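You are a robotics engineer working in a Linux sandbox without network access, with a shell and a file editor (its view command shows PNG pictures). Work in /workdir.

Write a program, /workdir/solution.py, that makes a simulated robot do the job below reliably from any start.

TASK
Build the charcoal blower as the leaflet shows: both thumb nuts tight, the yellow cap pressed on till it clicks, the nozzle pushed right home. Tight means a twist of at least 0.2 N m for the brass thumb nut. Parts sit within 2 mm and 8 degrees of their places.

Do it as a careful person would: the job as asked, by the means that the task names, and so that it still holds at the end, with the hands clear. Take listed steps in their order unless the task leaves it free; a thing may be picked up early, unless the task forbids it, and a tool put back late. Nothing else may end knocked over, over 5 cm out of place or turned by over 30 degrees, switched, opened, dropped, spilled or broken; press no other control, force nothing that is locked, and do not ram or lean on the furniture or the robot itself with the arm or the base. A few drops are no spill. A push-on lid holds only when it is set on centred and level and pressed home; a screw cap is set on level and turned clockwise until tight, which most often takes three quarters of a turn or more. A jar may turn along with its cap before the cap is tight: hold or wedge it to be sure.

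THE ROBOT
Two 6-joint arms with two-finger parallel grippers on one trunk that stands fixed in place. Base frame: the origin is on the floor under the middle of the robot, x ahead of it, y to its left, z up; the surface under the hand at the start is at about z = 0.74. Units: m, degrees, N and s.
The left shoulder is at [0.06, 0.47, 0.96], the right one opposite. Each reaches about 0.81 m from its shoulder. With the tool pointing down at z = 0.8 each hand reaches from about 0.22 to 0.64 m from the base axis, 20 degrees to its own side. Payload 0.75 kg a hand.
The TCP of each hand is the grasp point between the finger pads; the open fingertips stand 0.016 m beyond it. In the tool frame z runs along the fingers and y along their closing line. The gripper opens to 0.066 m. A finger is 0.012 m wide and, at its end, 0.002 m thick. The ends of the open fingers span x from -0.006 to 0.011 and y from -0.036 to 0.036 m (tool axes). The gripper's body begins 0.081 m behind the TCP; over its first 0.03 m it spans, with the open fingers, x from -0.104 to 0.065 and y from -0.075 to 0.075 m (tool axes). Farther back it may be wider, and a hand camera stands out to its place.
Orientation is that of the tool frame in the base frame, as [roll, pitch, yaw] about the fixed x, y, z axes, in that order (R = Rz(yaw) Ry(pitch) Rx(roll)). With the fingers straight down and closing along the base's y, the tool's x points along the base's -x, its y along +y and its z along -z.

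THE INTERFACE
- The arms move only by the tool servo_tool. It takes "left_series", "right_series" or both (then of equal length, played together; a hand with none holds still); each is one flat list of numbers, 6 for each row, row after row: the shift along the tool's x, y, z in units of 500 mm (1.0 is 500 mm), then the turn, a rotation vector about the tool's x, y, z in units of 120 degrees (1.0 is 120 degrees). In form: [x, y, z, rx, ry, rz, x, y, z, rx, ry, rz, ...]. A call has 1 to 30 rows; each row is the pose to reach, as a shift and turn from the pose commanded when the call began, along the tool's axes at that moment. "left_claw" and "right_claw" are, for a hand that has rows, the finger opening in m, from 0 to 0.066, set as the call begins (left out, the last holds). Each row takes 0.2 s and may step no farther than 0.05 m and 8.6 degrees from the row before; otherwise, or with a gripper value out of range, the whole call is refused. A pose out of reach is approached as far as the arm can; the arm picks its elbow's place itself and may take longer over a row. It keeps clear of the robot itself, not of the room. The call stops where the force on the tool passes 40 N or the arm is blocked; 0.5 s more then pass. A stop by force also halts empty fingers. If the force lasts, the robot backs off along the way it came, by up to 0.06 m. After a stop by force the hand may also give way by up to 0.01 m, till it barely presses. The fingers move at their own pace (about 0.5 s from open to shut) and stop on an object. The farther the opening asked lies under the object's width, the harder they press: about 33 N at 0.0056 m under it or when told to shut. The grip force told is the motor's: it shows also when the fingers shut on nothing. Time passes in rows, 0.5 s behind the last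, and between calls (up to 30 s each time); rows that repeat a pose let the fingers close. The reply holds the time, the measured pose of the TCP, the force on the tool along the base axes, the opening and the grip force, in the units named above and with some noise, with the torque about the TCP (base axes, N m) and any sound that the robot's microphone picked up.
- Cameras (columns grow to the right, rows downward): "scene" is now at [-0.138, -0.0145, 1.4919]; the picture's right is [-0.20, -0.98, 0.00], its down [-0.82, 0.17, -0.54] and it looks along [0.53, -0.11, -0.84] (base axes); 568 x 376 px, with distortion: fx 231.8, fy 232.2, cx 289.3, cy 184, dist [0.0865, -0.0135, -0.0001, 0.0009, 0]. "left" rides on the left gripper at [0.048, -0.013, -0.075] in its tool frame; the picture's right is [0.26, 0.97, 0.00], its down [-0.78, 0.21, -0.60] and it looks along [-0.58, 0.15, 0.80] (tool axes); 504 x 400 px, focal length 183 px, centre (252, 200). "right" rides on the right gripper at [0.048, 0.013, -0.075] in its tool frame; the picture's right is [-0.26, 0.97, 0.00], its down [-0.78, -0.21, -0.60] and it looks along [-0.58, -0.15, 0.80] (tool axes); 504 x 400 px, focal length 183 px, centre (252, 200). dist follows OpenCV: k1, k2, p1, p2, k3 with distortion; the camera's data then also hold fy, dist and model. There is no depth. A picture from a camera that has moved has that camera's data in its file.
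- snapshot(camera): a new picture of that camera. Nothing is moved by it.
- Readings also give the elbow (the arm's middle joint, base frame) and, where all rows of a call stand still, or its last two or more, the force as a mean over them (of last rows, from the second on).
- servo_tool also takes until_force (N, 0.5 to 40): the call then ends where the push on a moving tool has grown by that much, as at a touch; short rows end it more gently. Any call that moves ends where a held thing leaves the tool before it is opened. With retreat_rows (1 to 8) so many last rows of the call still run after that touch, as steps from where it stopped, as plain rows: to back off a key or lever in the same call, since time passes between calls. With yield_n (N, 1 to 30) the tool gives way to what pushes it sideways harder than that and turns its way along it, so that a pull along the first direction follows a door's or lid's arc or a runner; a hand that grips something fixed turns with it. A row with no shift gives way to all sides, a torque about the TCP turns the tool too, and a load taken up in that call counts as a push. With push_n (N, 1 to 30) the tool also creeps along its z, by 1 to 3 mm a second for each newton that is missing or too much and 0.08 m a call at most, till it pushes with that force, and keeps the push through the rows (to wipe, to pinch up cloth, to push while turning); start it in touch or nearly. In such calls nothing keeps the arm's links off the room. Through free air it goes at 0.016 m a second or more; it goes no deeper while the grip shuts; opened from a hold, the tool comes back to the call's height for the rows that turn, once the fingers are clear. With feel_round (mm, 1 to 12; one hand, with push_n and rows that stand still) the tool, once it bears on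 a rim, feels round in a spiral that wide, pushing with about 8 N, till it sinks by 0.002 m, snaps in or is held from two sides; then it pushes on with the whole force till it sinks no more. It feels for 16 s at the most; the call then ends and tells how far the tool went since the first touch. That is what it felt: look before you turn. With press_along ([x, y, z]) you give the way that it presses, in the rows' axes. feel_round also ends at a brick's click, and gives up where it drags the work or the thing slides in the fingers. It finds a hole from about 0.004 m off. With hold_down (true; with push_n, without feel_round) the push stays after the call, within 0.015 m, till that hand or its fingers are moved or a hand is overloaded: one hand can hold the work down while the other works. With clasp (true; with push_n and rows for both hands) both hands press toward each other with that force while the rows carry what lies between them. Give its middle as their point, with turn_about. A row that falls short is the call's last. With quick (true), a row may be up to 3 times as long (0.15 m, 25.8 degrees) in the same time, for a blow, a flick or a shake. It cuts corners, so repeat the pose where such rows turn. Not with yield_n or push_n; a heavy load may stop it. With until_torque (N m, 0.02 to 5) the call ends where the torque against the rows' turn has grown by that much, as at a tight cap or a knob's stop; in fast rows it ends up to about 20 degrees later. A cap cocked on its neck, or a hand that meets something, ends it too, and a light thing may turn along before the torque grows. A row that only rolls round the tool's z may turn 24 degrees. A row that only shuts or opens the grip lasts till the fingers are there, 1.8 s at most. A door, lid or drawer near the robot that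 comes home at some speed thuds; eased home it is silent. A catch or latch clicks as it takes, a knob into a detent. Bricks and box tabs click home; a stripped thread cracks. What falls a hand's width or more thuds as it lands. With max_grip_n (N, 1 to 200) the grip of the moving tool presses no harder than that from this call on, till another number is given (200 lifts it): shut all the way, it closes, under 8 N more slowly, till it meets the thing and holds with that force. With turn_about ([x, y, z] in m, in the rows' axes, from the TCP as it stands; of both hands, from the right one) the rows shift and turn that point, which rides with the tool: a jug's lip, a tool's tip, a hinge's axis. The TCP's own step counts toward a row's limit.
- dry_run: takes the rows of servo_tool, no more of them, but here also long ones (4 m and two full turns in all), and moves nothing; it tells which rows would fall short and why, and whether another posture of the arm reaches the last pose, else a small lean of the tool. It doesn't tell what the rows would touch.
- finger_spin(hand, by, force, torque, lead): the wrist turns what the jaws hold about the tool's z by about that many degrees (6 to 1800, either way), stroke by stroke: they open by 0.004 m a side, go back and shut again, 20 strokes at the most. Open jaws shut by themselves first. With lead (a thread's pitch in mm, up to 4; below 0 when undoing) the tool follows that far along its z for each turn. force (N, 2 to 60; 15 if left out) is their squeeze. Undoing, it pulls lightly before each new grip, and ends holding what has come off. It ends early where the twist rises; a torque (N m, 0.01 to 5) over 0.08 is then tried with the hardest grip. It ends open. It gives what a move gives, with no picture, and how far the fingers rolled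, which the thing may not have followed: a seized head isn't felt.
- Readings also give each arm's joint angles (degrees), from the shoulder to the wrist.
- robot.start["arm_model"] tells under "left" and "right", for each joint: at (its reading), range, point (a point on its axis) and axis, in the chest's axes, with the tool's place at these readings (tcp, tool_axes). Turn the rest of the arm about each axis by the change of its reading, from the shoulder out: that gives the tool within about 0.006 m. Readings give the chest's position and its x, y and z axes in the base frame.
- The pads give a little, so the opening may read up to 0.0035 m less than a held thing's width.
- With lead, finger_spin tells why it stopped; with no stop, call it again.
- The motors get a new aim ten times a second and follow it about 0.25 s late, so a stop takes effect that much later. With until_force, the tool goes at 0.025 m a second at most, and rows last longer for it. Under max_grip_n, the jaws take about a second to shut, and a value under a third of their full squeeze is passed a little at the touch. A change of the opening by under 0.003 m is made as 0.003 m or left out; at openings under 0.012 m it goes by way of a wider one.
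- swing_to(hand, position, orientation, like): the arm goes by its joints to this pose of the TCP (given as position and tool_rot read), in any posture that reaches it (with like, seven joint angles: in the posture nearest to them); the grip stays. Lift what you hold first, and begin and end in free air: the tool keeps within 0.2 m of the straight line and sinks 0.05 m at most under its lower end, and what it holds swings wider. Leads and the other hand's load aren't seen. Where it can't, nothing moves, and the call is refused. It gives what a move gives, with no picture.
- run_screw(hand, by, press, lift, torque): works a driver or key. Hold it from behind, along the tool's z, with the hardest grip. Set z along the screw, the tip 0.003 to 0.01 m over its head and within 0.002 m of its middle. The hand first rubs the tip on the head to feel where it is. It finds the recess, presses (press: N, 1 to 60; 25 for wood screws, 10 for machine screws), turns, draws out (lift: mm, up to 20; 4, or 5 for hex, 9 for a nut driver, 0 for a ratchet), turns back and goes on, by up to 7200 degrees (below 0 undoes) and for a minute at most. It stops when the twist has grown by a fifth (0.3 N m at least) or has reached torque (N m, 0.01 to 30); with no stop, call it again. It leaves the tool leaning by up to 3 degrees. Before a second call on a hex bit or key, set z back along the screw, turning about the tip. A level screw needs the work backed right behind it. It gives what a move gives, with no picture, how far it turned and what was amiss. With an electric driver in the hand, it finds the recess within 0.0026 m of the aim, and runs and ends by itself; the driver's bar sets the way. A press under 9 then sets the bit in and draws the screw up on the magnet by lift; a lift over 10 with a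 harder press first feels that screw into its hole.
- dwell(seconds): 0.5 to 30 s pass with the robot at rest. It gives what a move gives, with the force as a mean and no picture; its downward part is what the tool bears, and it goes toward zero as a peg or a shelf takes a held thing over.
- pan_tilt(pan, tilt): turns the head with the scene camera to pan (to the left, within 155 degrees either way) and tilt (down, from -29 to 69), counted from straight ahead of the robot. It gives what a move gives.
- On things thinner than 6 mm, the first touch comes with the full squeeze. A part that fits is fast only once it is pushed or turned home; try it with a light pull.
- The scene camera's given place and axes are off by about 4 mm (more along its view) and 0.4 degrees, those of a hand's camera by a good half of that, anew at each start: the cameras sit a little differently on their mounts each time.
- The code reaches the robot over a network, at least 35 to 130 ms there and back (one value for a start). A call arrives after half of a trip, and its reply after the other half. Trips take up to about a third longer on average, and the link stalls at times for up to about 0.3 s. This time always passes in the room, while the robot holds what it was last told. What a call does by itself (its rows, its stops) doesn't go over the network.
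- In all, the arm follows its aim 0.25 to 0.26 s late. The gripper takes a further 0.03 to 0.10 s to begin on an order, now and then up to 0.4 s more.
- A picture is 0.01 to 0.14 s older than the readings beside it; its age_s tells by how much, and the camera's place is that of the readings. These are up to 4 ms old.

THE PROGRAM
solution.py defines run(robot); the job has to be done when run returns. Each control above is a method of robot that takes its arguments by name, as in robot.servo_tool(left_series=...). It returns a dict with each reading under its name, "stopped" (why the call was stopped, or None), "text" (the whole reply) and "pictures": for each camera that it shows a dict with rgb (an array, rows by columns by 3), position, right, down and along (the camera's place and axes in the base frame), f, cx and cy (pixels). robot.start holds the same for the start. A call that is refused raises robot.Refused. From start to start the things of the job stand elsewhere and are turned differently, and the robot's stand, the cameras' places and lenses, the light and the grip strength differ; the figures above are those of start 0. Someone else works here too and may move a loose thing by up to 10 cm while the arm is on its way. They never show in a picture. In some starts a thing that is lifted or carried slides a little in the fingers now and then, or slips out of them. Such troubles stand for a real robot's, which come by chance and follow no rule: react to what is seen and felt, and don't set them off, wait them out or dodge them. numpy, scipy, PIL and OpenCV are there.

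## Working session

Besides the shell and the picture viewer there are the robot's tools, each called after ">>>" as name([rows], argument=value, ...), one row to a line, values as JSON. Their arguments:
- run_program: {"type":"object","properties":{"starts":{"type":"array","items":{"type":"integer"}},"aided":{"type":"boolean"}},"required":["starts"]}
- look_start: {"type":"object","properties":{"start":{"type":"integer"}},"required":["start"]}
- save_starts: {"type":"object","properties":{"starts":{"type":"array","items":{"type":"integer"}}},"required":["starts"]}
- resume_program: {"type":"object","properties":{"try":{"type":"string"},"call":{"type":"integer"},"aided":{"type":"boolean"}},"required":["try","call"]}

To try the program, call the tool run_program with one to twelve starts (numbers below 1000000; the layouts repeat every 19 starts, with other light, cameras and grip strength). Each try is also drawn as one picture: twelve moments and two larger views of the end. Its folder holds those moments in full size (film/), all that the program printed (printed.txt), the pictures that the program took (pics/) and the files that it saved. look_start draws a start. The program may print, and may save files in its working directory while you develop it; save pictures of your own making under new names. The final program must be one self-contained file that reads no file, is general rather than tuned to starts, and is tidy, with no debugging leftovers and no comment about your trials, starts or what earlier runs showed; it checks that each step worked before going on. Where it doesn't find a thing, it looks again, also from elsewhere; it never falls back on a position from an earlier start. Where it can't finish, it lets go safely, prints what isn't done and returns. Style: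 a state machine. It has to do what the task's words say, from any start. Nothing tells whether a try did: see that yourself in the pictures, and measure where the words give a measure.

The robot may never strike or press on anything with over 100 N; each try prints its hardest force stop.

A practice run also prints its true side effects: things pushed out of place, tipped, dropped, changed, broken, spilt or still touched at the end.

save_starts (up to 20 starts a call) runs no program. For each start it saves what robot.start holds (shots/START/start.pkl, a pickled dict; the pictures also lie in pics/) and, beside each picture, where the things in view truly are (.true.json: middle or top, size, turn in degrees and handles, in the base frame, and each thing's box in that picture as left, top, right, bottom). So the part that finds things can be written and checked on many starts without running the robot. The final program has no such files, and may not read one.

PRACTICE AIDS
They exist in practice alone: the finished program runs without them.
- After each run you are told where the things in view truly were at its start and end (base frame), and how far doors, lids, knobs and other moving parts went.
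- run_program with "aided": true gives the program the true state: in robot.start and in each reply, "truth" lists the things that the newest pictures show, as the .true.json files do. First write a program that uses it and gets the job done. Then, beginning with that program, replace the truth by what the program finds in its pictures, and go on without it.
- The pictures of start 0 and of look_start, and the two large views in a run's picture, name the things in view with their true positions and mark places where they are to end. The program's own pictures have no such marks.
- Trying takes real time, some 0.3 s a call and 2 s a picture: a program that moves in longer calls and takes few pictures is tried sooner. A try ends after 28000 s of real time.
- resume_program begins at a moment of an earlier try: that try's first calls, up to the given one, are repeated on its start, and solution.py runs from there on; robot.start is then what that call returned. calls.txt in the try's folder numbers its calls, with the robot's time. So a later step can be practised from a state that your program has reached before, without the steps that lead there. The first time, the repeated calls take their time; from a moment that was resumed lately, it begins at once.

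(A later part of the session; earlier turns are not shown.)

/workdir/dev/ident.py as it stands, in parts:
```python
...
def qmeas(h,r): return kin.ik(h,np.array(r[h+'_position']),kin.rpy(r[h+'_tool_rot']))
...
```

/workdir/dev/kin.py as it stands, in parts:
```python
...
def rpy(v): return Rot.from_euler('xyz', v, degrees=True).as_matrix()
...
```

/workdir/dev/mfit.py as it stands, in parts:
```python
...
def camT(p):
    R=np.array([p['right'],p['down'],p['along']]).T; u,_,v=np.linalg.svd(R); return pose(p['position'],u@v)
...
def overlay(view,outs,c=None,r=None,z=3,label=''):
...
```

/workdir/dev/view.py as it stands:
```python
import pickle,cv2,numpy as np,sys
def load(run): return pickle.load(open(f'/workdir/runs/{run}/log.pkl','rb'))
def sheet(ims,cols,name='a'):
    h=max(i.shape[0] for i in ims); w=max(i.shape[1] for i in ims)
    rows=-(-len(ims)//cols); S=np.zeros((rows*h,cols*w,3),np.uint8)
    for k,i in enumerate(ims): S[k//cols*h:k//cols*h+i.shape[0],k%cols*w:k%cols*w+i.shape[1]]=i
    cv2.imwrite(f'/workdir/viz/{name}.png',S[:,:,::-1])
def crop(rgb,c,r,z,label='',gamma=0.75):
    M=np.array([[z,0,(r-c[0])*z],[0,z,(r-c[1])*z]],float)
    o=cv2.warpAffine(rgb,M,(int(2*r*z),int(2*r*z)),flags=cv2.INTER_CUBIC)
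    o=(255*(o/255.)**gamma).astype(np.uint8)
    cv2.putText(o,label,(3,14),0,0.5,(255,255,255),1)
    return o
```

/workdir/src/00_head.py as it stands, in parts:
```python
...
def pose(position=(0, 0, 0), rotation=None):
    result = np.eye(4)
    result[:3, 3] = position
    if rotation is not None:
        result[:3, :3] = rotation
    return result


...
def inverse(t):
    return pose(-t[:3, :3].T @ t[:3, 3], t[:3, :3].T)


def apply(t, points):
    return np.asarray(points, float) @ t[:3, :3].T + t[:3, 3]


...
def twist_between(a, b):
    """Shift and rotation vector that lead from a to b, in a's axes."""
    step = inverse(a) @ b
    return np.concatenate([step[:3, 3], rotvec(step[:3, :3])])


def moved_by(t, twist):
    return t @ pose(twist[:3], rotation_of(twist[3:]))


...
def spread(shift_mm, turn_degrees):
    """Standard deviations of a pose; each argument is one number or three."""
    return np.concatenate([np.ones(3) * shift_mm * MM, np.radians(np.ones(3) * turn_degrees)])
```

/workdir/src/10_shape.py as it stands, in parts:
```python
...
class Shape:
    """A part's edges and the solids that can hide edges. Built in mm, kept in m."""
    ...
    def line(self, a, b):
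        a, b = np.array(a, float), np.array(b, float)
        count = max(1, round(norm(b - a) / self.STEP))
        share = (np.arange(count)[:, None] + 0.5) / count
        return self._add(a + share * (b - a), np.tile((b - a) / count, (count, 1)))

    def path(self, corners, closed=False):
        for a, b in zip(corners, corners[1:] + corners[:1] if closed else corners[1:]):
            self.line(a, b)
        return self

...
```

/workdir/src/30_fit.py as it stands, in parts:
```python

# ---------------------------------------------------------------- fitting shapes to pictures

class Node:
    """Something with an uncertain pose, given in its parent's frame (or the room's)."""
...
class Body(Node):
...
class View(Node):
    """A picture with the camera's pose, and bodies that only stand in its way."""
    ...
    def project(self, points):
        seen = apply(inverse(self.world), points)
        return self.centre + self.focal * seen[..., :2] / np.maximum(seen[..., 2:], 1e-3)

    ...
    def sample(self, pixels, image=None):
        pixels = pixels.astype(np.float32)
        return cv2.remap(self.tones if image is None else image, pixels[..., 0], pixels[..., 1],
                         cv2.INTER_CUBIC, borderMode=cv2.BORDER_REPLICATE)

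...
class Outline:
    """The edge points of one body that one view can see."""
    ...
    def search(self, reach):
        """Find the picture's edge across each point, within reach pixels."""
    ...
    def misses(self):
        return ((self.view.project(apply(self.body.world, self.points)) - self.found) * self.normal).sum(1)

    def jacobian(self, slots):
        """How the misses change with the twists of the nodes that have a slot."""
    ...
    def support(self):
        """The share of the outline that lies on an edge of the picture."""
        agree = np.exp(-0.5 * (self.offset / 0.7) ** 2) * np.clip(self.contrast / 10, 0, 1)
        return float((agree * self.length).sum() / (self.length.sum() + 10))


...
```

View /workdir/viz/a.png

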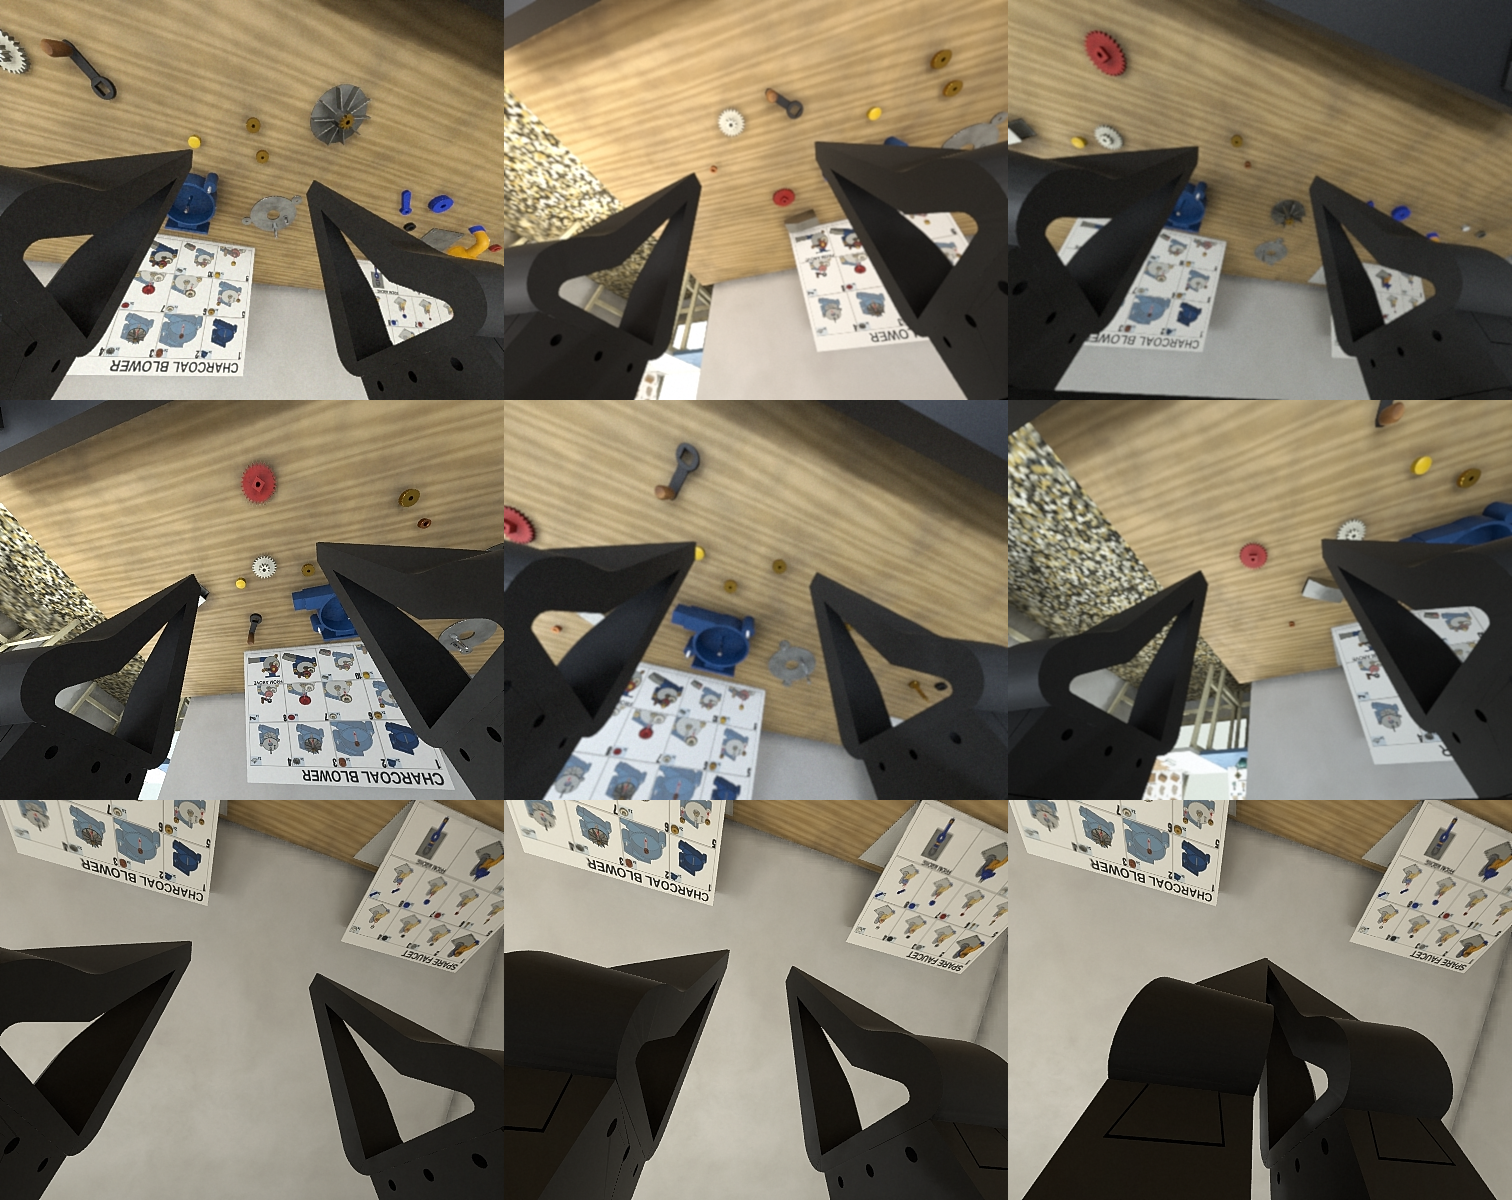

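```bash
cd /workdir && python3 - <<'E'
import sys; sys.path.insert(0,'dev')
from view import *
L=load('007_start4'); F=[l for l in L if l['tag'].startswith('finger')]
def g(im): return (255*(im/255.)**0.45).astype(np.uint8)
ims=[cv2.resize(g(F[k]['pic']['rgb'][120:400]),None,fx=1.6,fy=1.6,interpolation=cv2.INTER_CUBIC) for k in (0,2,4,5,7,11)]
for k in (0,2,4,5,7,11): print(F[k]['read'][F[k]['hand']+'_finger_gap'])
sheet(ims,2)
E
```

```text
0.0659
0.044
0.022
0.0111
0.0659
0.022
```

View /workdir/viz/a.png

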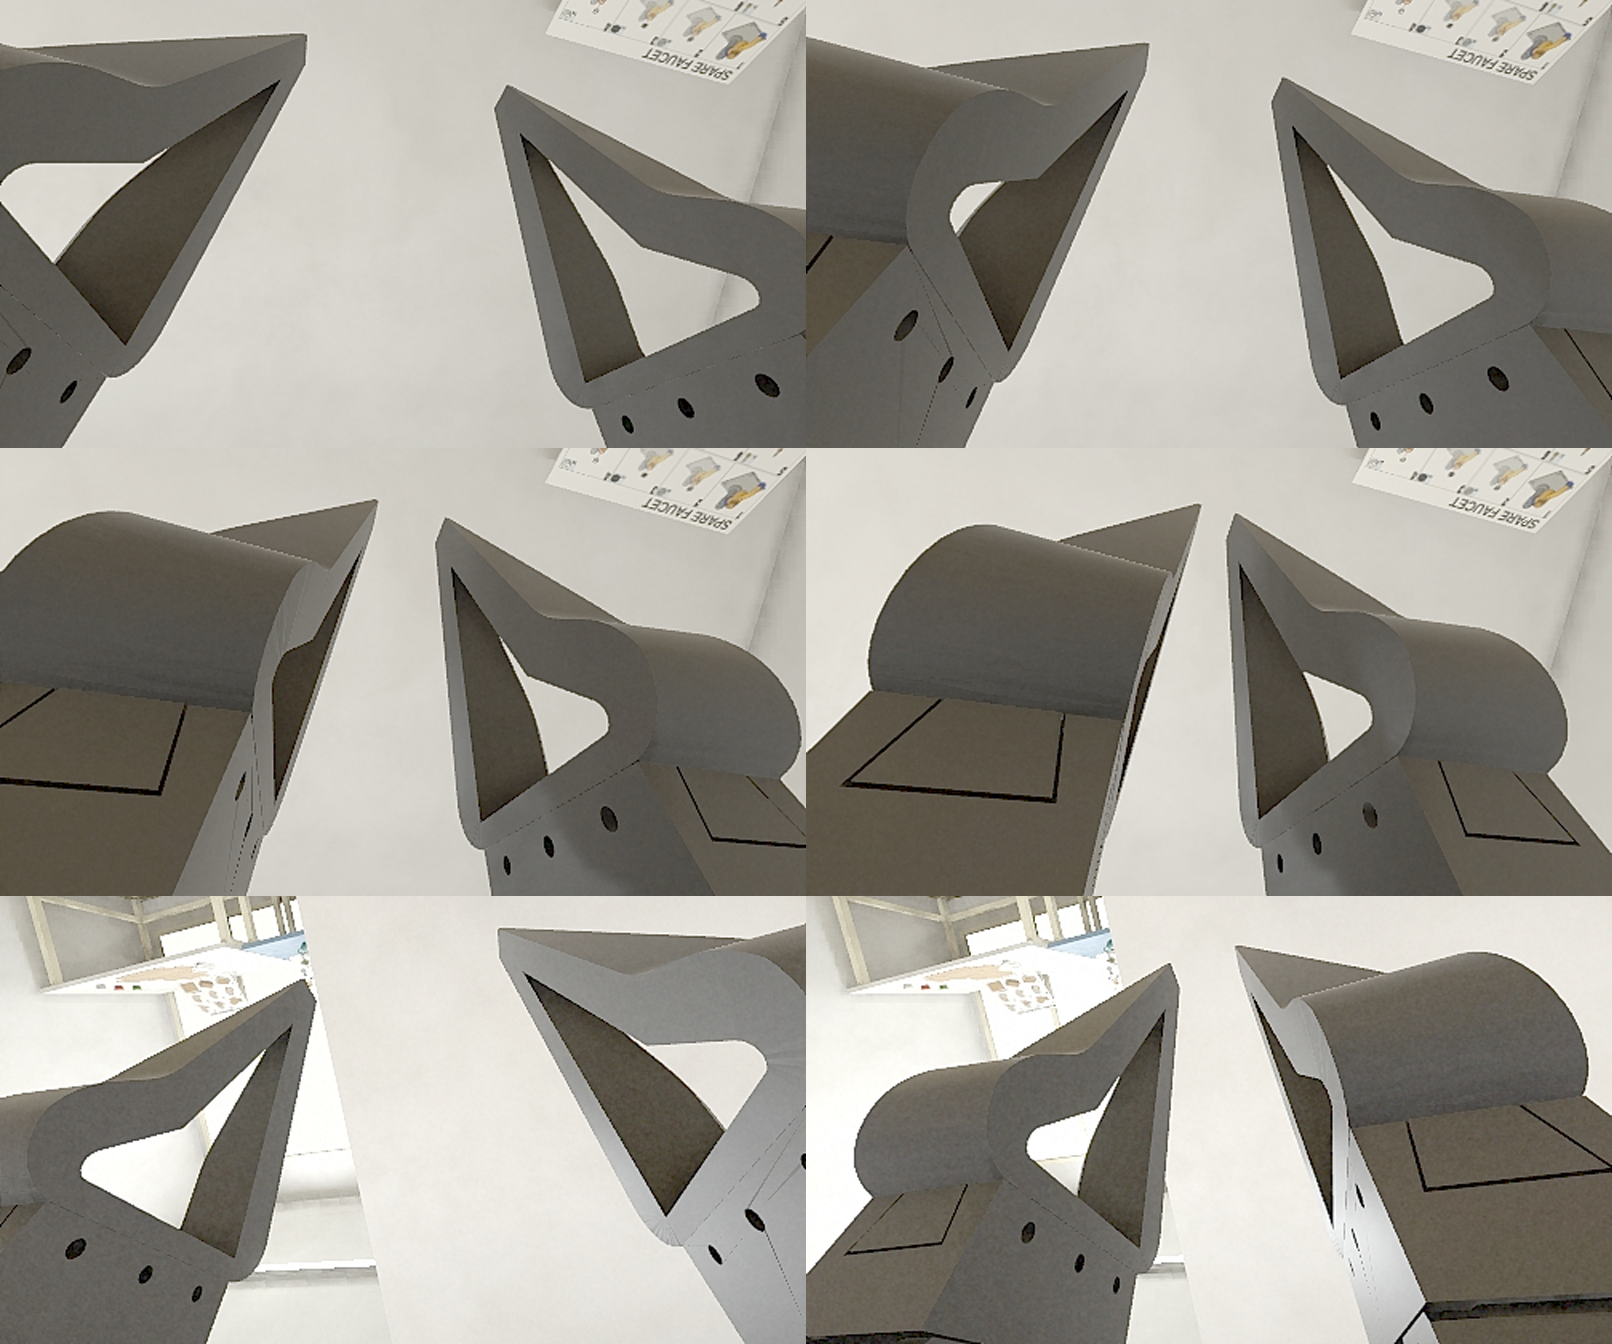

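```bash
cd /workdir && cat > dev/fing.py <<'E'
from mfit import *
import kin
L=load('007_start4'); F=[l for l in L if l['tag'].startswith('finger')]
def mount(l):
    h=l['hand']; r=l['read']; return inverse(pose(r[h+'_position'],kin.rpy(r[h+'_tool_rot'])))@camT(l['pic'])
if __name__=='__main__':
  ims=[]
  for k,side in((0,1),(0,-1),(7,1),(7,-1)):
    l=F[k]; M=np.mean([mount(x) for x in F if x['hand']==l['hand']],0); print(M.round(4))
    v=View(l['pic'],M,None); gap=l['read'][l['hand']+'_finger_gap']
    X,Z=np.meshgrid(np.arange(-25,50,0.18),np.arange(-85,25,0.18)); P=np.stack([X*MM,X*0+side*gap/2,Z*MM],-1)
    im=v.sample(v.project(P),(255*(v.rgb/255.)**0.45).astype(np.uint8))
    for x in range(-20,50,10): cv2.line(im,(int((x+25)/.18),0),(int((x+25)/.18),999),(255,0,0) if x==0 else (0,160,255),1)
    for z in range(-80,25,10): cv2.line(im,(0,int((z+85)/.18)),(999,int((z+85)/.18)),(255,0,0) if z==0 else (0,160,255),1)
    ims.append(im)
  sheet(ims,4)
E
python3 dev/fing.py
```

```text
[[ 2.563e-01 -7.751e-01 -5.775e-01  4.630e-02]
 [ 9.666e-01  2.049e-01  1.539e-01 -1.250e-02]
 [-9.000e-04 -5.977e-01  8.017e-01 -7.480e-02]
 [ 0.000e+00  0.000e+00  0.000e+00  1.000e+00]]
[[ 2.563e-01 -7.751e-01 -5.775e-01  4.630e-02]
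 [ 9.666e-01  2.049e-01  1.539e-01 -1.250e-02]
 [-9.000e-04 -5.977e-01  8.017e-01 -7.480e-02]
 [ 0.000e+00  0.000e+00  0.000e+00  1.000e+00]]
[[-0.2562 -0.7749 -0.5778  0.0477]
 [ 0.9666 -0.2061 -0.1522  0.0121]
 [-0.0011 -0.5975  0.8019 -0.074 ]
 [ 0.      0.      0.      1.    ]]
[[-0.2562 -0.7749 -0.5778  0.0477]
 [ 0.9666 -0.2061 -0.1522  0.0121]
 [-0.0011 -0.5975  0.8019 -0.074 ]
 [ 0.      0.      0.      1.    ]]
```

View /workdir/viz/a.png

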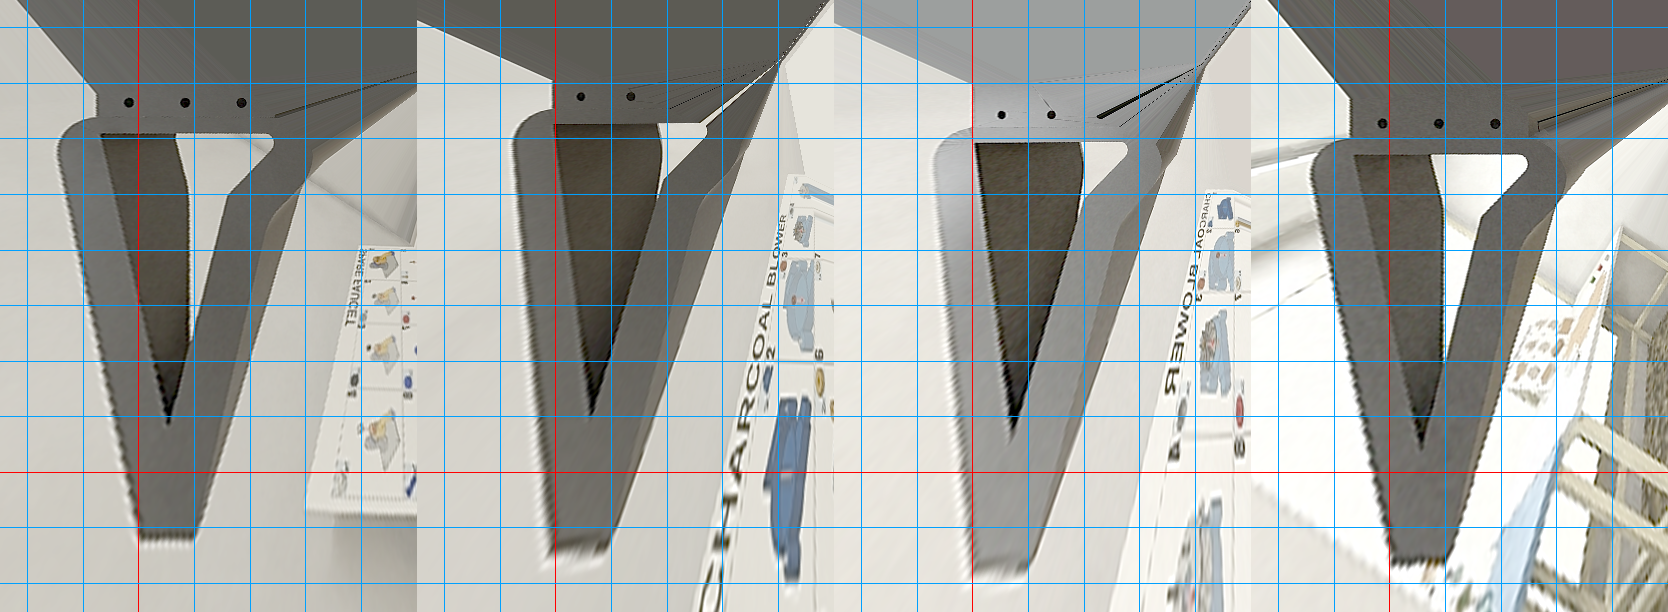

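```bash
cd /workdir && cat > dev/fing2.py <<'E'
from fing import *
from scipy.optimize import least_squares
def fshape(p,s):
    sh=Shape(); sh.STEP=1.5
    P=lambda x,y,z:(x,s*y,z)
    sh.line(P(p['b0'],0,p['zt']),P(p['b1'],0,-52))
    sh.line(P(p['b0'],0,p['zt']),P(p['f0'],0,p['zt']))
    sh.line(P(p['f0'],p['y0'],p['zt']),P(p['f1'],p['y1'],-20))
    sh.line(P(p['h0'],0,-28),P(p['h1'],0,-45))
    sh.line(P(11,0,p['zb']),P(20,0,p['zb']))
    return sh
par=dict(b0=0,b1=-13.5,zt=15,f0=10.5,y0=1.5,f1=17,y1=12,h0=11.5,h1=16,zb=-59)
def nominal(h):
    sg=1 if h=='left' else -1
    C=np.array([[0.256*sg,0.9667,0],[-0.7755,0.2057*sg,-0.597],[-0.577,0.1526*sg,0.8023]]).T; u,_,v=np.linalg.svd(C)
    return pose((0.048,-0.013*sg,-0.075),u@v)
groups=[]
for h in('left','right'): groups.append((Node(nominal(h),spread(2.3,0.25)),[(l['pic'],l['read'][h+'_finger_gap']) for l in F if l['hand']==h and l['read'][h+'_finger_gap']>0.03]))
Ms={'left':[],'right':[]}
for s in range(19):
    d=pickle.load(open(f'/workdir/shots/{s}/start.pkl','rb'))
    for h in('left','right'):
        M=inverse(pose(d[h+'_position'],kin.rpy(d[h+'_tool_rot'])))@camT(d['pictures'][h]); Ms[h].append(twist_between(nominal(h),M))
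        groups.append((Node(M,spread(2.3,0.25)),[(d['pictures'][h],0.066)]))
for h in Ms: print(h,(np.mean(Ms[h],0)*1000).round(2),(np.std(Ms[h],0)*1000).round(2))
G=[]
for node,pics in groups:
    for pic,gap in pics:
        v=View(pic,np.eye(4),None,node); G.append((v,node,[(Body(fshape(par,s),pose((0,s*gap/2,0)),None),s) for s in(1,-1)]))
names=list(par); p0=dict(par)
for reach in(10,8,6,4,3,2,2,1.5,1.5):
    nodes=[g[0] for g in groups]; n=len(names); H=np.zeros((n+6*len(nodes),)*2); g=np.zeros(len(H)); sup=[]
    alts={s:[fshape({**par,k:par[k]+1e-4},s) for k in names] for s in(1,-1)}
    for v,node,bs in G:
        k=nodes.index(node)
        for b,s in bs:
            b.shape=fshape(par,s); o=Outline(v,b,[]).search(reach); sup.append(o.support())
            r=o.misses(); J=np.zeros((len(r),len(H))); J[:,n+6*k:n+6*k+6]=o.jacobian({node:0}); base=v.project(apply(b.world,o.points))
            for j,a in enumerate(alts[s]):
                if len(a.points)==len(b.shape.points): J[:,j]=((v.project(apply(b.world,a.points[o.index]))-base)*o.normal).sum(1)/1e-4
            w=o.weight/(1+(r/(0.6*reach))**2)**2/(0.5*reach)**2; H+=J.T@(J*w[:,None]); g-=J.T@(r*w)
    for k,v in enumerate(nodes):
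        s=slice(n+6*k,n+6*k+6); H[s,s]+=np.diag(v.sigma**-2.); g[s]-=v.sigma**-2.*twist_between(v.prior,v.local)
    for j,nm in enumerate(names): H[j,j]+=3**-2.; g[j]-=(par[nm]-p0[nm])*3**-2.
    C=np.linalg.inv(H); d=C@g
    for j,nm in enumerate(names): par[nm]+=d[j]
    for k,v in enumerate(nodes): v.local=moved_by(v.local,d[n+6*k:n+6*k+6])
    print(reach,np.mean(sup).round(2),{k:round(float(x),2) for k,x in par.items()})
T=np.array([np.r_[(v.local[:3,3]-v.prior[:3,3])*1000,np.degrees(twist_between(v.prior,v.local)[3:])] for v in nodes]); print(T[:12].round(2),T.std(0).round(2),np.sqrt(np.diag(C))[n+12:n+18]*1000)
sheet([overlay(v,[Outline(v,b,[]).search(1.5) for b,s in bs],np.array([252,250]),150,1.3) for v,node,bs in G[0:4]+G[8:16]],4)
E
python3 dev/fing2.py
```

```text
left [ 0.25  0.82 -0.29  0.64  0.19  0.39] [0.5  0.43 0.34 0.98 0.73 1.  ]
right [-0.3  -0.06  0.77  0.66 -0.06  0.07] [0.51 0.54 0.4  0.9  0.9  0.98]
10 0.15 {'b0': -0.24, 'b1': -13.76, 'zt': 15.18, 'f0': 9.32, 'y0': 1.48, 'f1': 17.05, 'y1': 13.4, 'h0': 10.81, 'h1': 15.24, 'zb': -58.99}
8 0.37 {'b0': -0.31, 'b1': -13.49, 'zt': 15.16, 'f0': 9.44, 'y0': 0.16, 'f1': 17.31, 'y1': 12.8, 'h0': 10.85, 'h1': 15.21, 'zb': -59.03}
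6 0.46 {'b0': -0.34, 'b1': -13.28, 'zt': 15.04, 'f0': 9.78, 'y0': -1.28, 'f1': 17.58, 'y1': 11.66, 'h0': 10.91, 'h1': 15.26, 'zb': -59.04}
4 0.52 {'b0': -0.33, 'b1': -13.2, 'zt': 14.94, 'f0': 10.04, 'y0': -2.12, 'f1': 17.89, 'y1': 10.56, 'h0': 10.95, 'h1': 15.31, 'zb': -59.02}
3 0.57 {'b0': -0.31, 'b1': -13.18, 'zt': 14.89, 'f0': 10.15, 'y0': -2.43, 'f1': 18.11, 'y1': 9.77, 'h0': 10.97, 'h1': 15.34, 'zb': -59.02}
2 0.6 {'b0': -0.27, 'b1': -13.21, 'zt': 14.83, 'f0': 10.23, 'y0': -2.62, 'f1': 18.27, 'y1': 9.19, 'h0': 10.98, 'h1': 15.36, 'zb': -59.02}
2 0.62 {'b0': -0.27, 'b1': -13.2, 'zt': 14.81, 'f0': 10.26, 'y0': -2.71, 'f1': 18.38, 'y1': 8.8, 'h0': 10.99, 'h1': 15.38, 'zb': -59.02}
1.5 0.63 {'b0': -0.26, 'b1': -13.22, 'zt': 14.79, 'f0': 10.29, 'y0': -2.77, 'f1': 18.43, 'y1': 8.63, 'h0': 10.98, 'h1': 15.39, 'zb': -59.02}
1.5 0.64 {'b0': -0.26, 'b1': -13.22, 'zt': 14.78, 'f0': 10.32, 'y0': -2.84, 'f1': 18.45, 'y1': 8.55, 'h0': 10.99, 'h1': 15.4, 'zb': -59.02}
[[-2.51  0.04  2.32 -0.    0.3  -0.61]
 [-1.8  -0.6  -0.54  0.05 -0.29  0.6 ]
 [ 2.6  -0.23  1.16  0.52 -0.47 -0.49]
 [ 0.13 -2.1  -0.47  0.15  0.45  0.31]
 [-0.86  1.03  0.77  0.25 -0.63 -0.27]
 [-0.6  -1.74 -0.57  0.28  0.64  0.58]
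 [ 1.3   2.75 -0.5   0.31 -0.19 -0.15]
 [ 0.41 -3.45 -0.05 -0.3   0.09  0.44]
 [ 0.14  2.89  1.32  0.14 -0.23 -0.42]
 [-2.38 -2.24 -0.54  0.32  0.7   0.45]
 [-0.48  0.47  2.04 -0.07 -0.35 -0.39]
 [-0.09 -1.61 -1.27  0.25  0.57  0.44]] [1.41 1.91 1.11 0.22 0.42 0.43] [0.26349942 0.39826426 0.36854226 2.70561541 2.65524755 1.66518053]
```

View /workdir/viz/a.png

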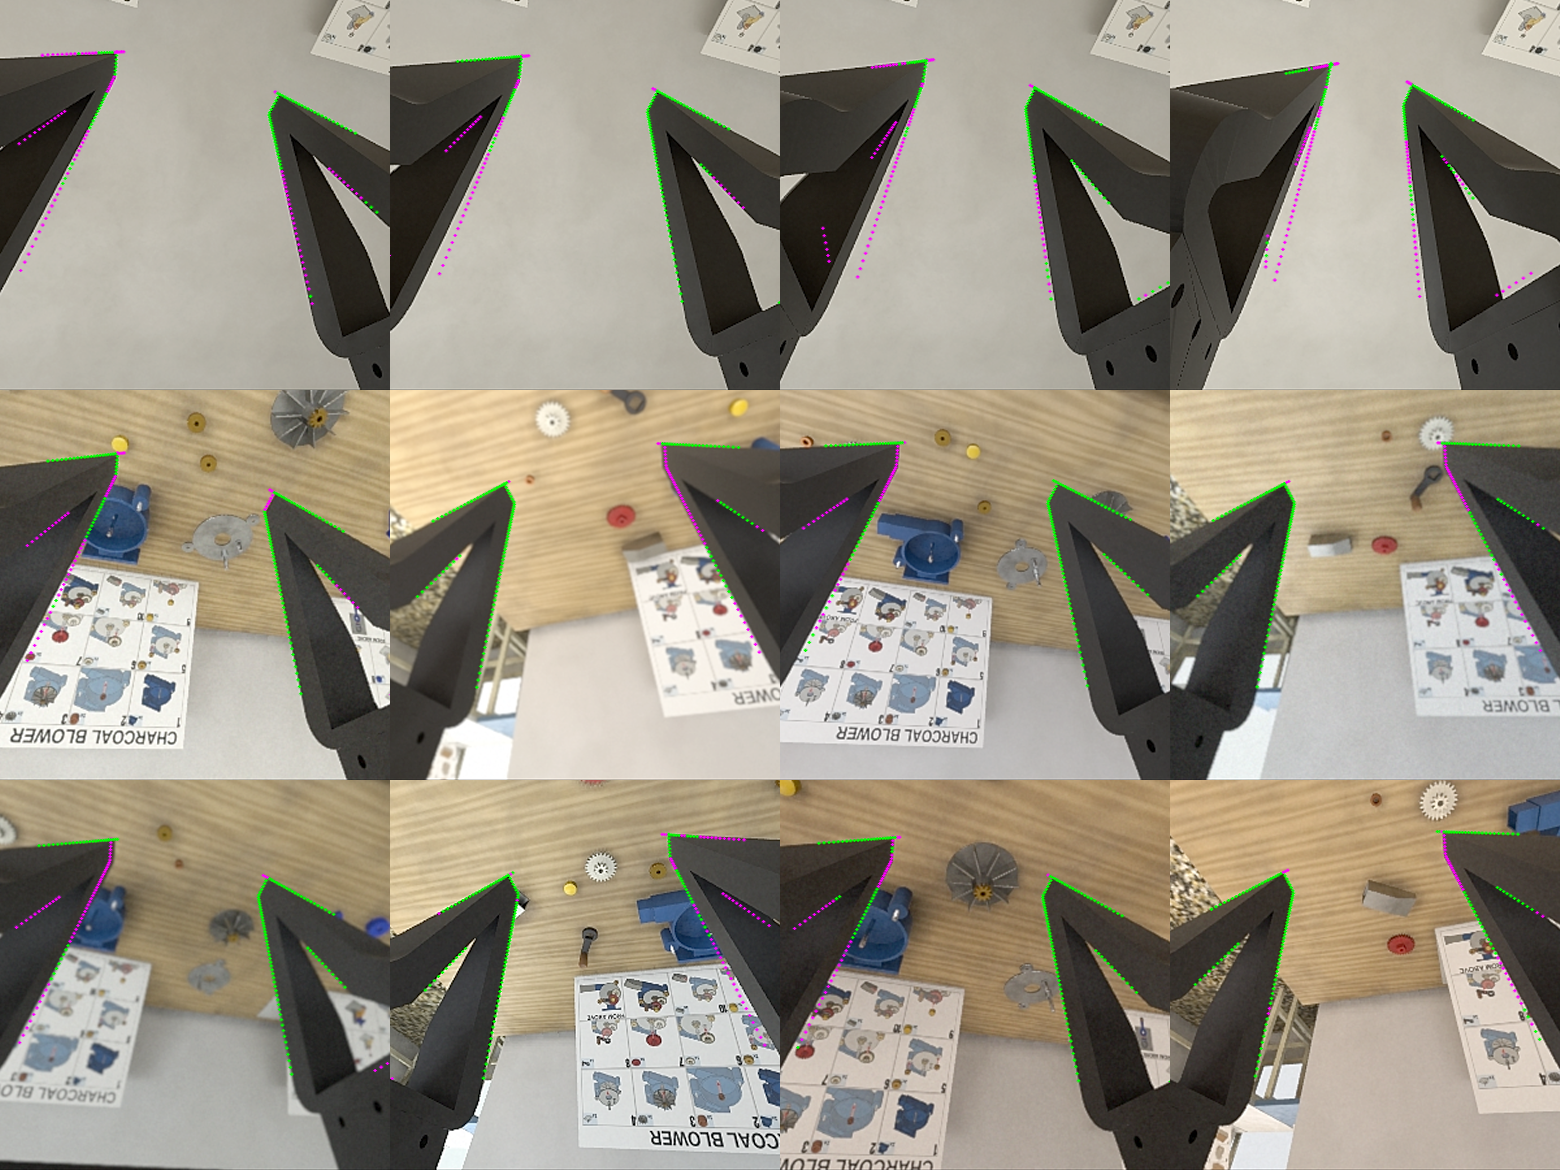

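```bash
cd /workdir && python3 - <<'E'
s=open('dev/fing2.py').read()
a=s.index("    sh.line(P(p['b0'],0"); b=s.index("    return sh")
s=s[:a]+"""    Y=lambda z:p['yt']+(p['yb']-p['yt'])*(15-z)/67
    sh.line(P(p['b0'],p['yt'],p['zt']),P(p['b1'],p['yb'],-52))
    sh.line(P(p['b0'],p['yt'],p['zt']),P(p['f0'],p['yt'],p['zt']))
    sh.line(P(p['f0'],p['y0'],p['zt']),P(p['f1'],p['y1'],-20))
    sh.line(P(p['h0'],Y(-28),-28),P(p['h1'],Y(-45),-45))
    sh.line(P(11,Y(-59),p['zb']),P(20,Y(-59),p['zb']))
"""+s[b:]
s=s.replace("zb=-59)","zb=-59,yt=0,yb=1.5)").replace("_finger_gap']>0.03","_finger_gap']>0.02")
open('dev/fing2.py','w').write(s)
E
python3 dev/fing2.py
```

```text
left [ 0.25  0.82 -0.29  0.64  0.19  0.39] [0.5  0.43 0.34 0.98 0.73 1.  ]
right [-0.3  -0.06  0.77  0.66 -0.06  0.07] [0.51 0.54 0.4  0.9  0.9  0.98]
10 0.16 {'b0': -1.05, 'b1': -16.27, 'zt': 16.1, 'f0': 9.19, 'y0': 1.41, 'f1': 16.88, 'y1': 14.26, 'h0': 10.03, 'h1': 14.39, 'zb': -58.38, 'yt': 0.38, 'yb': 2.52}
8 0.36 {'b0': -0.57, 'b1': -19.36, 'zt': 15.24, 'f0': 9.29, 'y0': 1.17, 'f1': 16.93, 'y1': 14.85, 'h0': 9.44, 'h1': 13.23, 'zb': -57.57, 'yt': 0.03, 'yb': 3.87}
6 0.57 {'b0': -0.21, 'b1': -20.68, 'zt': 14.37, 'f0': 9.57, 'y0': 1.01, 'f1': 16.94, 'y1': 14.69, 'h0': 9.18, 'h1': 12.74, 'zb': -57.4, 'yt': -0.23, 'yb': 4.54}
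4 0.68 {'b0': -0.16, 'b1': -22.3, 'zt': 14.42, 'f0': 9.51, 'y0': 1.51, 'f1': 16.76, 'y1': 15.6, 'h0': 8.88, 'h1': 12.25, 'zb': -56.84, 'yt': -0.28, 'yb': 5.38}
3 0.76 {'b0': -0.34, 'b1': -23.95, 'zt': 14.94, 'f0': 9.16, 'y0': 2.53, 'f1': 16.46, 'y1': 16.98, 'h0': 8.51, 'h1': 11.77, 'zb': -56.29, 'yt': -0.16, 'yb': 6.24}
2 0.82 {'b0': -0.38, 'b1': -24.57, 'zt': 14.96, 'f0': 9.03, 'y0': 3.01, 'f1': 16.27, 'y1': 17.62, 'h0': 8.33, 'h1': 11.58, 'zb': -56.25, 'yt': -0.12, 'yb': 6.57}
2 0.84 {'b0': -0.35, 'b1': -24.76, 'zt': 14.91, 'f0': 8.99, 'y0': 3.27, 'f1': 16.19, 'y1': 17.96, 'h0': 8.3, 'h1': 11.57, 'zb': -56.18, 'yt': -0.15, 'yb': 6.66}
1.5 0.85 {'b0': -0.33, 'b1': -24.75, 'zt': 14.72, 'f0': 8.98, 'y0': 3.34, 'f1': 16.11, 'y1': 18.05, 'h0': 8.25, 'h1': 11.55, 'zb': -56.32, 'yt': -0.17, 'yb': 6.67}
1.5 0.86 {'b0': -0.33, 'b1': -24.74, 'zt': 14.62, 'f0': 8.96, 'y0': 3.4, 'f1': 16.08, 'y1': 18.07, 'h0': 8.23, 'h1': 11.53, 'zb': -56.41, 'yt': -0.18, 'yb': 6.67}
[[-1.99  0.26  2.51 -0.   -0.02  0.17]
 [-1.08 -0.58 -0.99 -0.01 -0.02 -0.02]
 [ 3.32 -1.61  2.49  0.09 -0.09 -0.07]
 [ 0.69 -0.19 -2.17  0.13 -0.05 -0.04]
 [-0.52 -1.03  1.05 -0.14  0.09  0.21]
 [-0.02  0.18 -1.27 -0.04  0.02  0.12]
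 [ 2.28  1.39 -2.48  0.35 -0.03  0.02]
 [ 0.63 -2.4  -1.68 -0.08 -0.14  0.24]
 [ 0.62  1.58  1.58 -0.09  0.2   0.07]
 [-1.95 -0.33 -0.21 -0.14  0.02 -0.06]
 [-0.71 -0.43  2.77  0.   -0.03  0.17]
 [ 0.46  0.48 -1.34 -0.19 -0.06  0.08]] [1.57 1.19 1.9  0.15 0.12 0.12] [0.23125559 0.34408153 0.31038167 1.89957042 2.16516071 0.95249562]
```

View /workdir/viz/a.png

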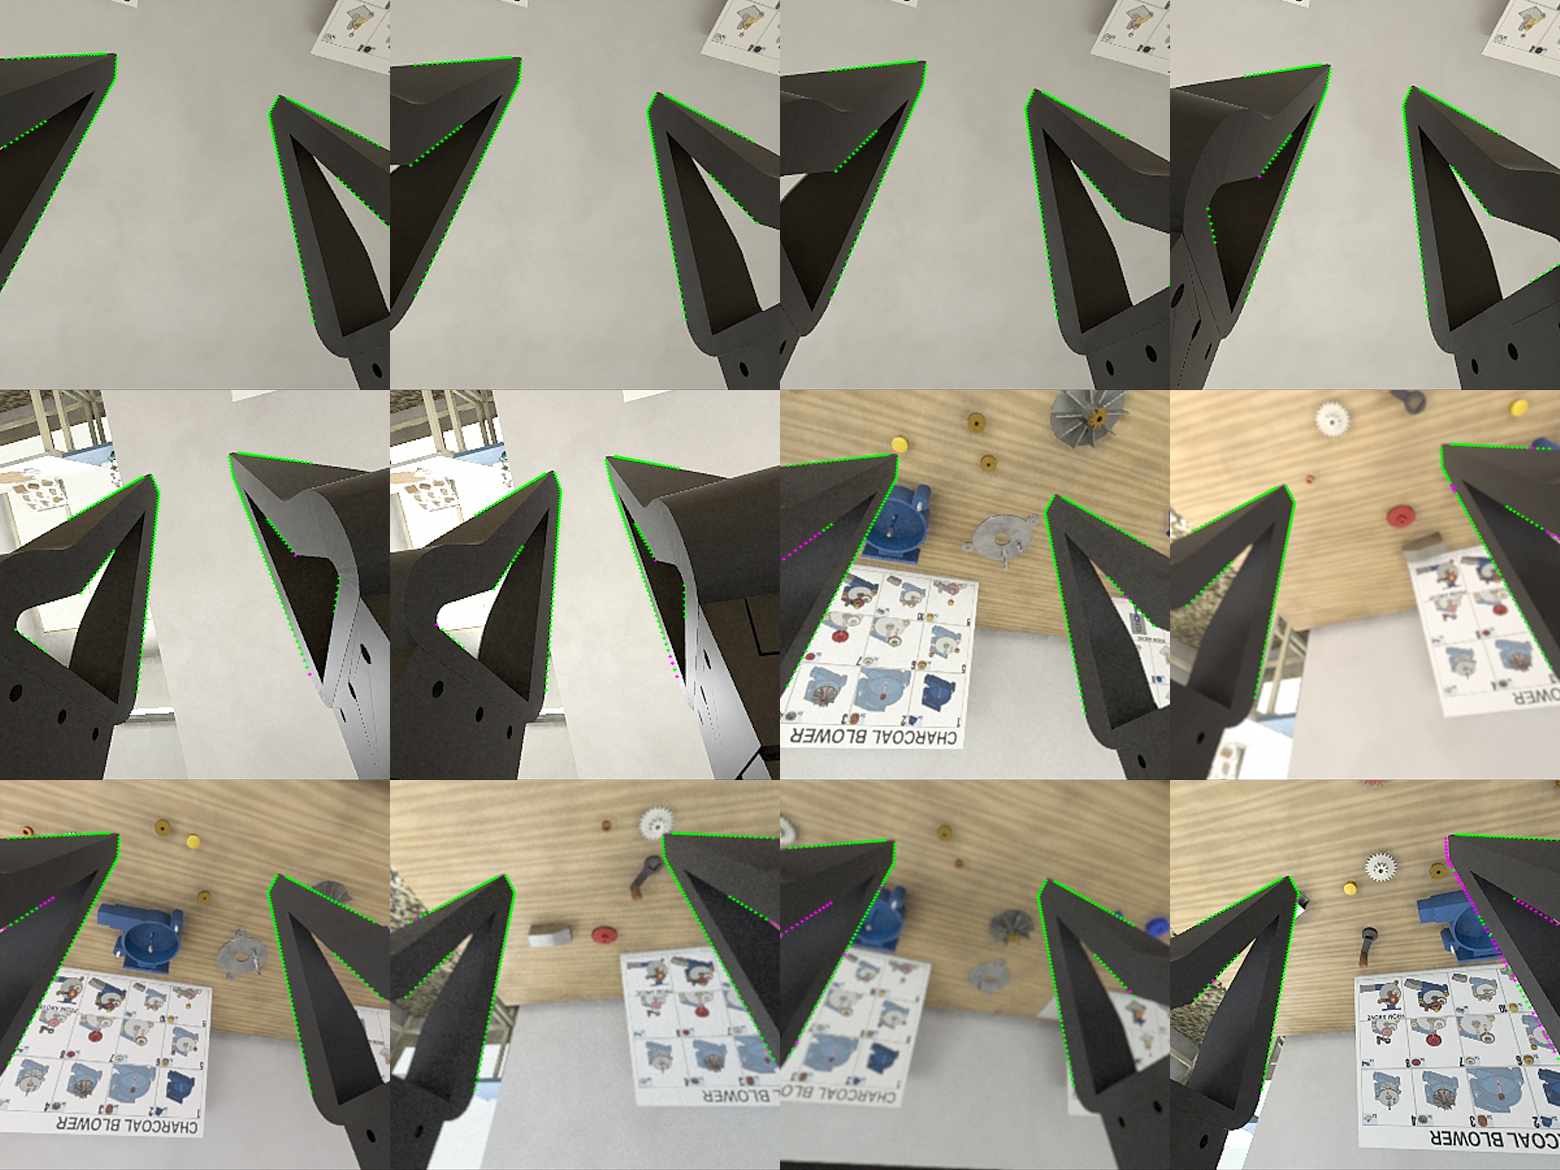

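```bash
cd /workdir
python3 - <<'E'
import sys; sys.path.insert(0,'dev')
from ident import *
D=load('008_start2')
d=[x for x in D if x['h']=='right' and x['k']==1]
q=np.array([qmeas('right',x['read']) for x in d]); c=np.array([x['q'] for x in d]); J=np.array([x['read']['right_joint angles'] for x in d])
for j in (0,1,3,5,6):
    print(j,[ (round(p,4),round(abs(np.exp(2j*np.pi*q[:,j]/p).mean()),2)) for p in (0.0879,0.1)], 'ik-read',(q-J)[:,j].mean().round(2),(q-J)[:,j].std().round(3))
np.set_printoptions(linewidth=200,suppress=True)
for i in range(8,50): print(*['%6.2f %6.2f %5.1f |'%(c[i,j]-c[0,j],q[i,j]-c[0,j],J[i,j]-c[0,j]) for j in(0,1,3,5)])
E
```

```text
0 [(0.0879, np.float64(0.15)), (0.1, np.float64(0.11))] ik-read 0.0 0.034
1 [(0.0879, np.float64(0.1)), (0.1, np.float64(0.12))] ik-read -0.13 0.054
3 [(0.0879, np.float64(0.1)), (0.1, np.float64(0.1))] ik-read 0.13 0.087
5 [(0.0879, np.float64(0.09)), (0.1, np.float64(0.23))] ik-read -0.04 0.069
6 [(0.0879, np.float64(0.05)), (0.1, np.float64(0.07))] ik-read 0.05 0.045
  0.59   0.56   0.6 |   1.30   2.92   3.1 |   1.72   2.07   1.7 |  -0.15  -0.25  -0.1 |
  0.37   0.55   0.6 |   0.85   2.95   3.1 |   1.42   1.95   1.8 |  -0.49  -0.25  -0.2 |
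  0.26   0.55   0.5 |   0.67   2.91   3.0 |   1.16   1.93   1.7 |  -0.61  -0.29  -0.2 |
  0.02   0.19   0.2 |   0.32   2.75   2.8 |   0.77   1.01   1.0 |  -0.94  -0.41  -0.5 |
 -0.15   0.12   0.1 |  -0.19   2.39   2.5 |   0.66   0.86   0.8 |  -1.14  -0.49  -0.5 |
 -0.43  -0.22  -0.2 |  -0.56   1.82   1.9 |   0.42   0.85   0.7 |  -1.20  -0.81  -0.8 |
 -0.70  -0.27  -0.3 |  -1.05   1.05   1.1 |   0.23   0.87   0.7 |  -1.56  -1.46  -1.4 |
 -0.84  -0.60  -0.6 |  -1.46   0.97   1.1 |  -0.24  -0.13  -0.2 |  -1.47  -0.89  -0.9 |
 -0.89  -0.61  -0.6 |  -1.83   0.74   0.9 |  -0.61  -0.36  -0.5 |  -1.36  -0.75  -0.8 |
 -0.93  -0.63  -0.6 |  -1.47   0.77   0.8 |  -0.75  -0.52  -0.5 |  -1.17  -1.02  -1.1 |
 -1.10  -0.73  -0.7 |  -1.40   0.63   0.8 |  -0.87  -0.32  -0.5 |  -0.91  -0.97  -0.9 |
 -0.93  -0.72  -0.8 |  -1.33   0.67   0.8 |  -0.93  -0.43  -0.6 |  -0.77  -0.51  -0.5 |
 -0.78  -0.75  -0.8 |  -1.24   0.67   0.7 |  -1.11  -0.96  -1.0 |  -0.58  -0.07  -0.1 |
 -0.67  -0.73  -0.8 |  -1.02   0.66   0.8 |  -1.29  -0.96  -1.1 |  -0.40  -0.46  -0.4 |
 -0.43  -0.74  -0.7 |  -0.61   0.67   0.7 |  -1.63  -0.85  -0.9 |  -0.04   0.03   0.0 |
 -0.20  -0.51  -0.5 |  -0.33   0.55   0.7 |  -2.06  -1.12  -1.4 |   0.13   0.21   0.3 |
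  0.08  -0.19  -0.2 |   0.15   0.73   0.8 |  -1.79  -1.43  -1.5 |   0.33   0.45   0.4 |
  0.16  -0.03   0.0 |   0.34   1.09   1.2 |  -1.57  -1.37  -1.5 |   0.44   0.74   0.8 |
  0.34   0.11   0.1 |   0.48   1.18   1.2 |  -1.50  -1.46  -1.5 |   0.68   0.93   0.9 |
  0.42   0.13   0.1 |   0.98   1.63   1.8 |  -1.14  -0.92  -1.2 |   0.87   1.05   1.1 |
  0.62   0.21   0.2 |   1.31   2.18   2.2 |  -1.08  -0.83  -0.9 |   1.10   1.50   1.5 |
  0.68   0.41   0.4 |   1.22   2.10   2.2 |  -1.00  -0.71  -0.9 |   0.87   1.16   1.2 |
  0.84   0.44   0.4 |   0.81   2.13   2.3 |  -0.84  -0.59  -0.8 |   0.70   0.70   0.7 |
  1.04   0.84   0.8 |   0.41   2.17   2.3 |  -0.54  -0.55  -0.7 |   0.55   0.72   0.7 |
  0.87   0.89   0.9 |  -0.07   2.11   2.3 |  -0.20   0.02  -0.2 |   0.45   0.41   0.5 |
  0.78   0.85   0.9 |  -0.35   1.82   2.0 |   0.17   0.44   0.1 |   0.32   0.39   0.5 |
  0.51   0.86   0.9 |  -0.48   1.87   1.9 |   0.27   0.33   0.3 |   0.10   0.35   0.3 |
  0.39   0.78   0.8 |  -0.85   1.57   1.6 |   0.74   0.63   0.6 |  -0.12   0.06   0.0 |
  0.15   0.38   0.4 |  -1.38   0.70   0.8 |   0.85   1.42   1.3 |  -0.37  -0.66  -0.6 |
  0.09   0.38   0.4 |  -1.70   0.65   0.8 |   1.28   1.46   1.3 |  -0.61  -0.35  -0.3 |
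 -0.10   0.25   0.3 |  -1.43   0.64   0.8 |   1.01   1.43   1.2 |  -0.65  -0.71  -0.7 |
 -0.40  -0.10  -0.1 |  -1.08   0.64   0.7 |   0.56   1.29   1.2 |  -0.86  -0.56  -0.6 |
 -0.52  -0.13  -0.1 |  -0.69   0.63   0.7 |   0.29   1.29   1.2 |  -1.09  -1.06  -1.1 |
 -0.65  -0.46  -0.5 |  -0.51   0.58   0.7 |   0.11   0.74   0.5 |  -1.37  -1.16  -1.1 |
 -0.73  -0.44  -0.5 |  -0.26   0.58   0.7 |  -0.18   0.78   0.5 |  -1.11  -1.40  -1.3 |
 -0.80  -0.45  -0.5 |  -0.02   0.83   1.0 |  -0.52   0.09  -0.2 |  -0.85  -0.77  -0.6 |
 -0.87  -0.52  -0.5 |   0.05   0.94   1.0 |  -0.59  -0.15  -0.3 |  -0.68  -0.65  -0.7 |
 -1.01  -0.57  -0.6 |   0.21   1.01   1.1 |  -0.99  -0.27  -0.4 |  -0.62  -0.39  -0.4 |
 -0.73  -0.57  -0.6 |   0.33   1.15   1.3 |  -1.18  -0.55  -0.7 |  -0.31  -0.05   0.0 |
 -0.56  -0.57  -0.6 |   0.50   1.25   1.3 |  -1.61  -0.76  -0.9 |  -0.10  -0.15  -0.1 |
 -0.47  -0.56  -0.6 |   1.00   1.99   2.1 |  -2.03  -1.59  -1.8 |   0.14   0.55   0.6 |
 -0.43  -0.56  -0.6 |   1.43   2.19   2.3 |  -1.85  -1.62  -1.9 |   0.40   0.29   0.4 |
```

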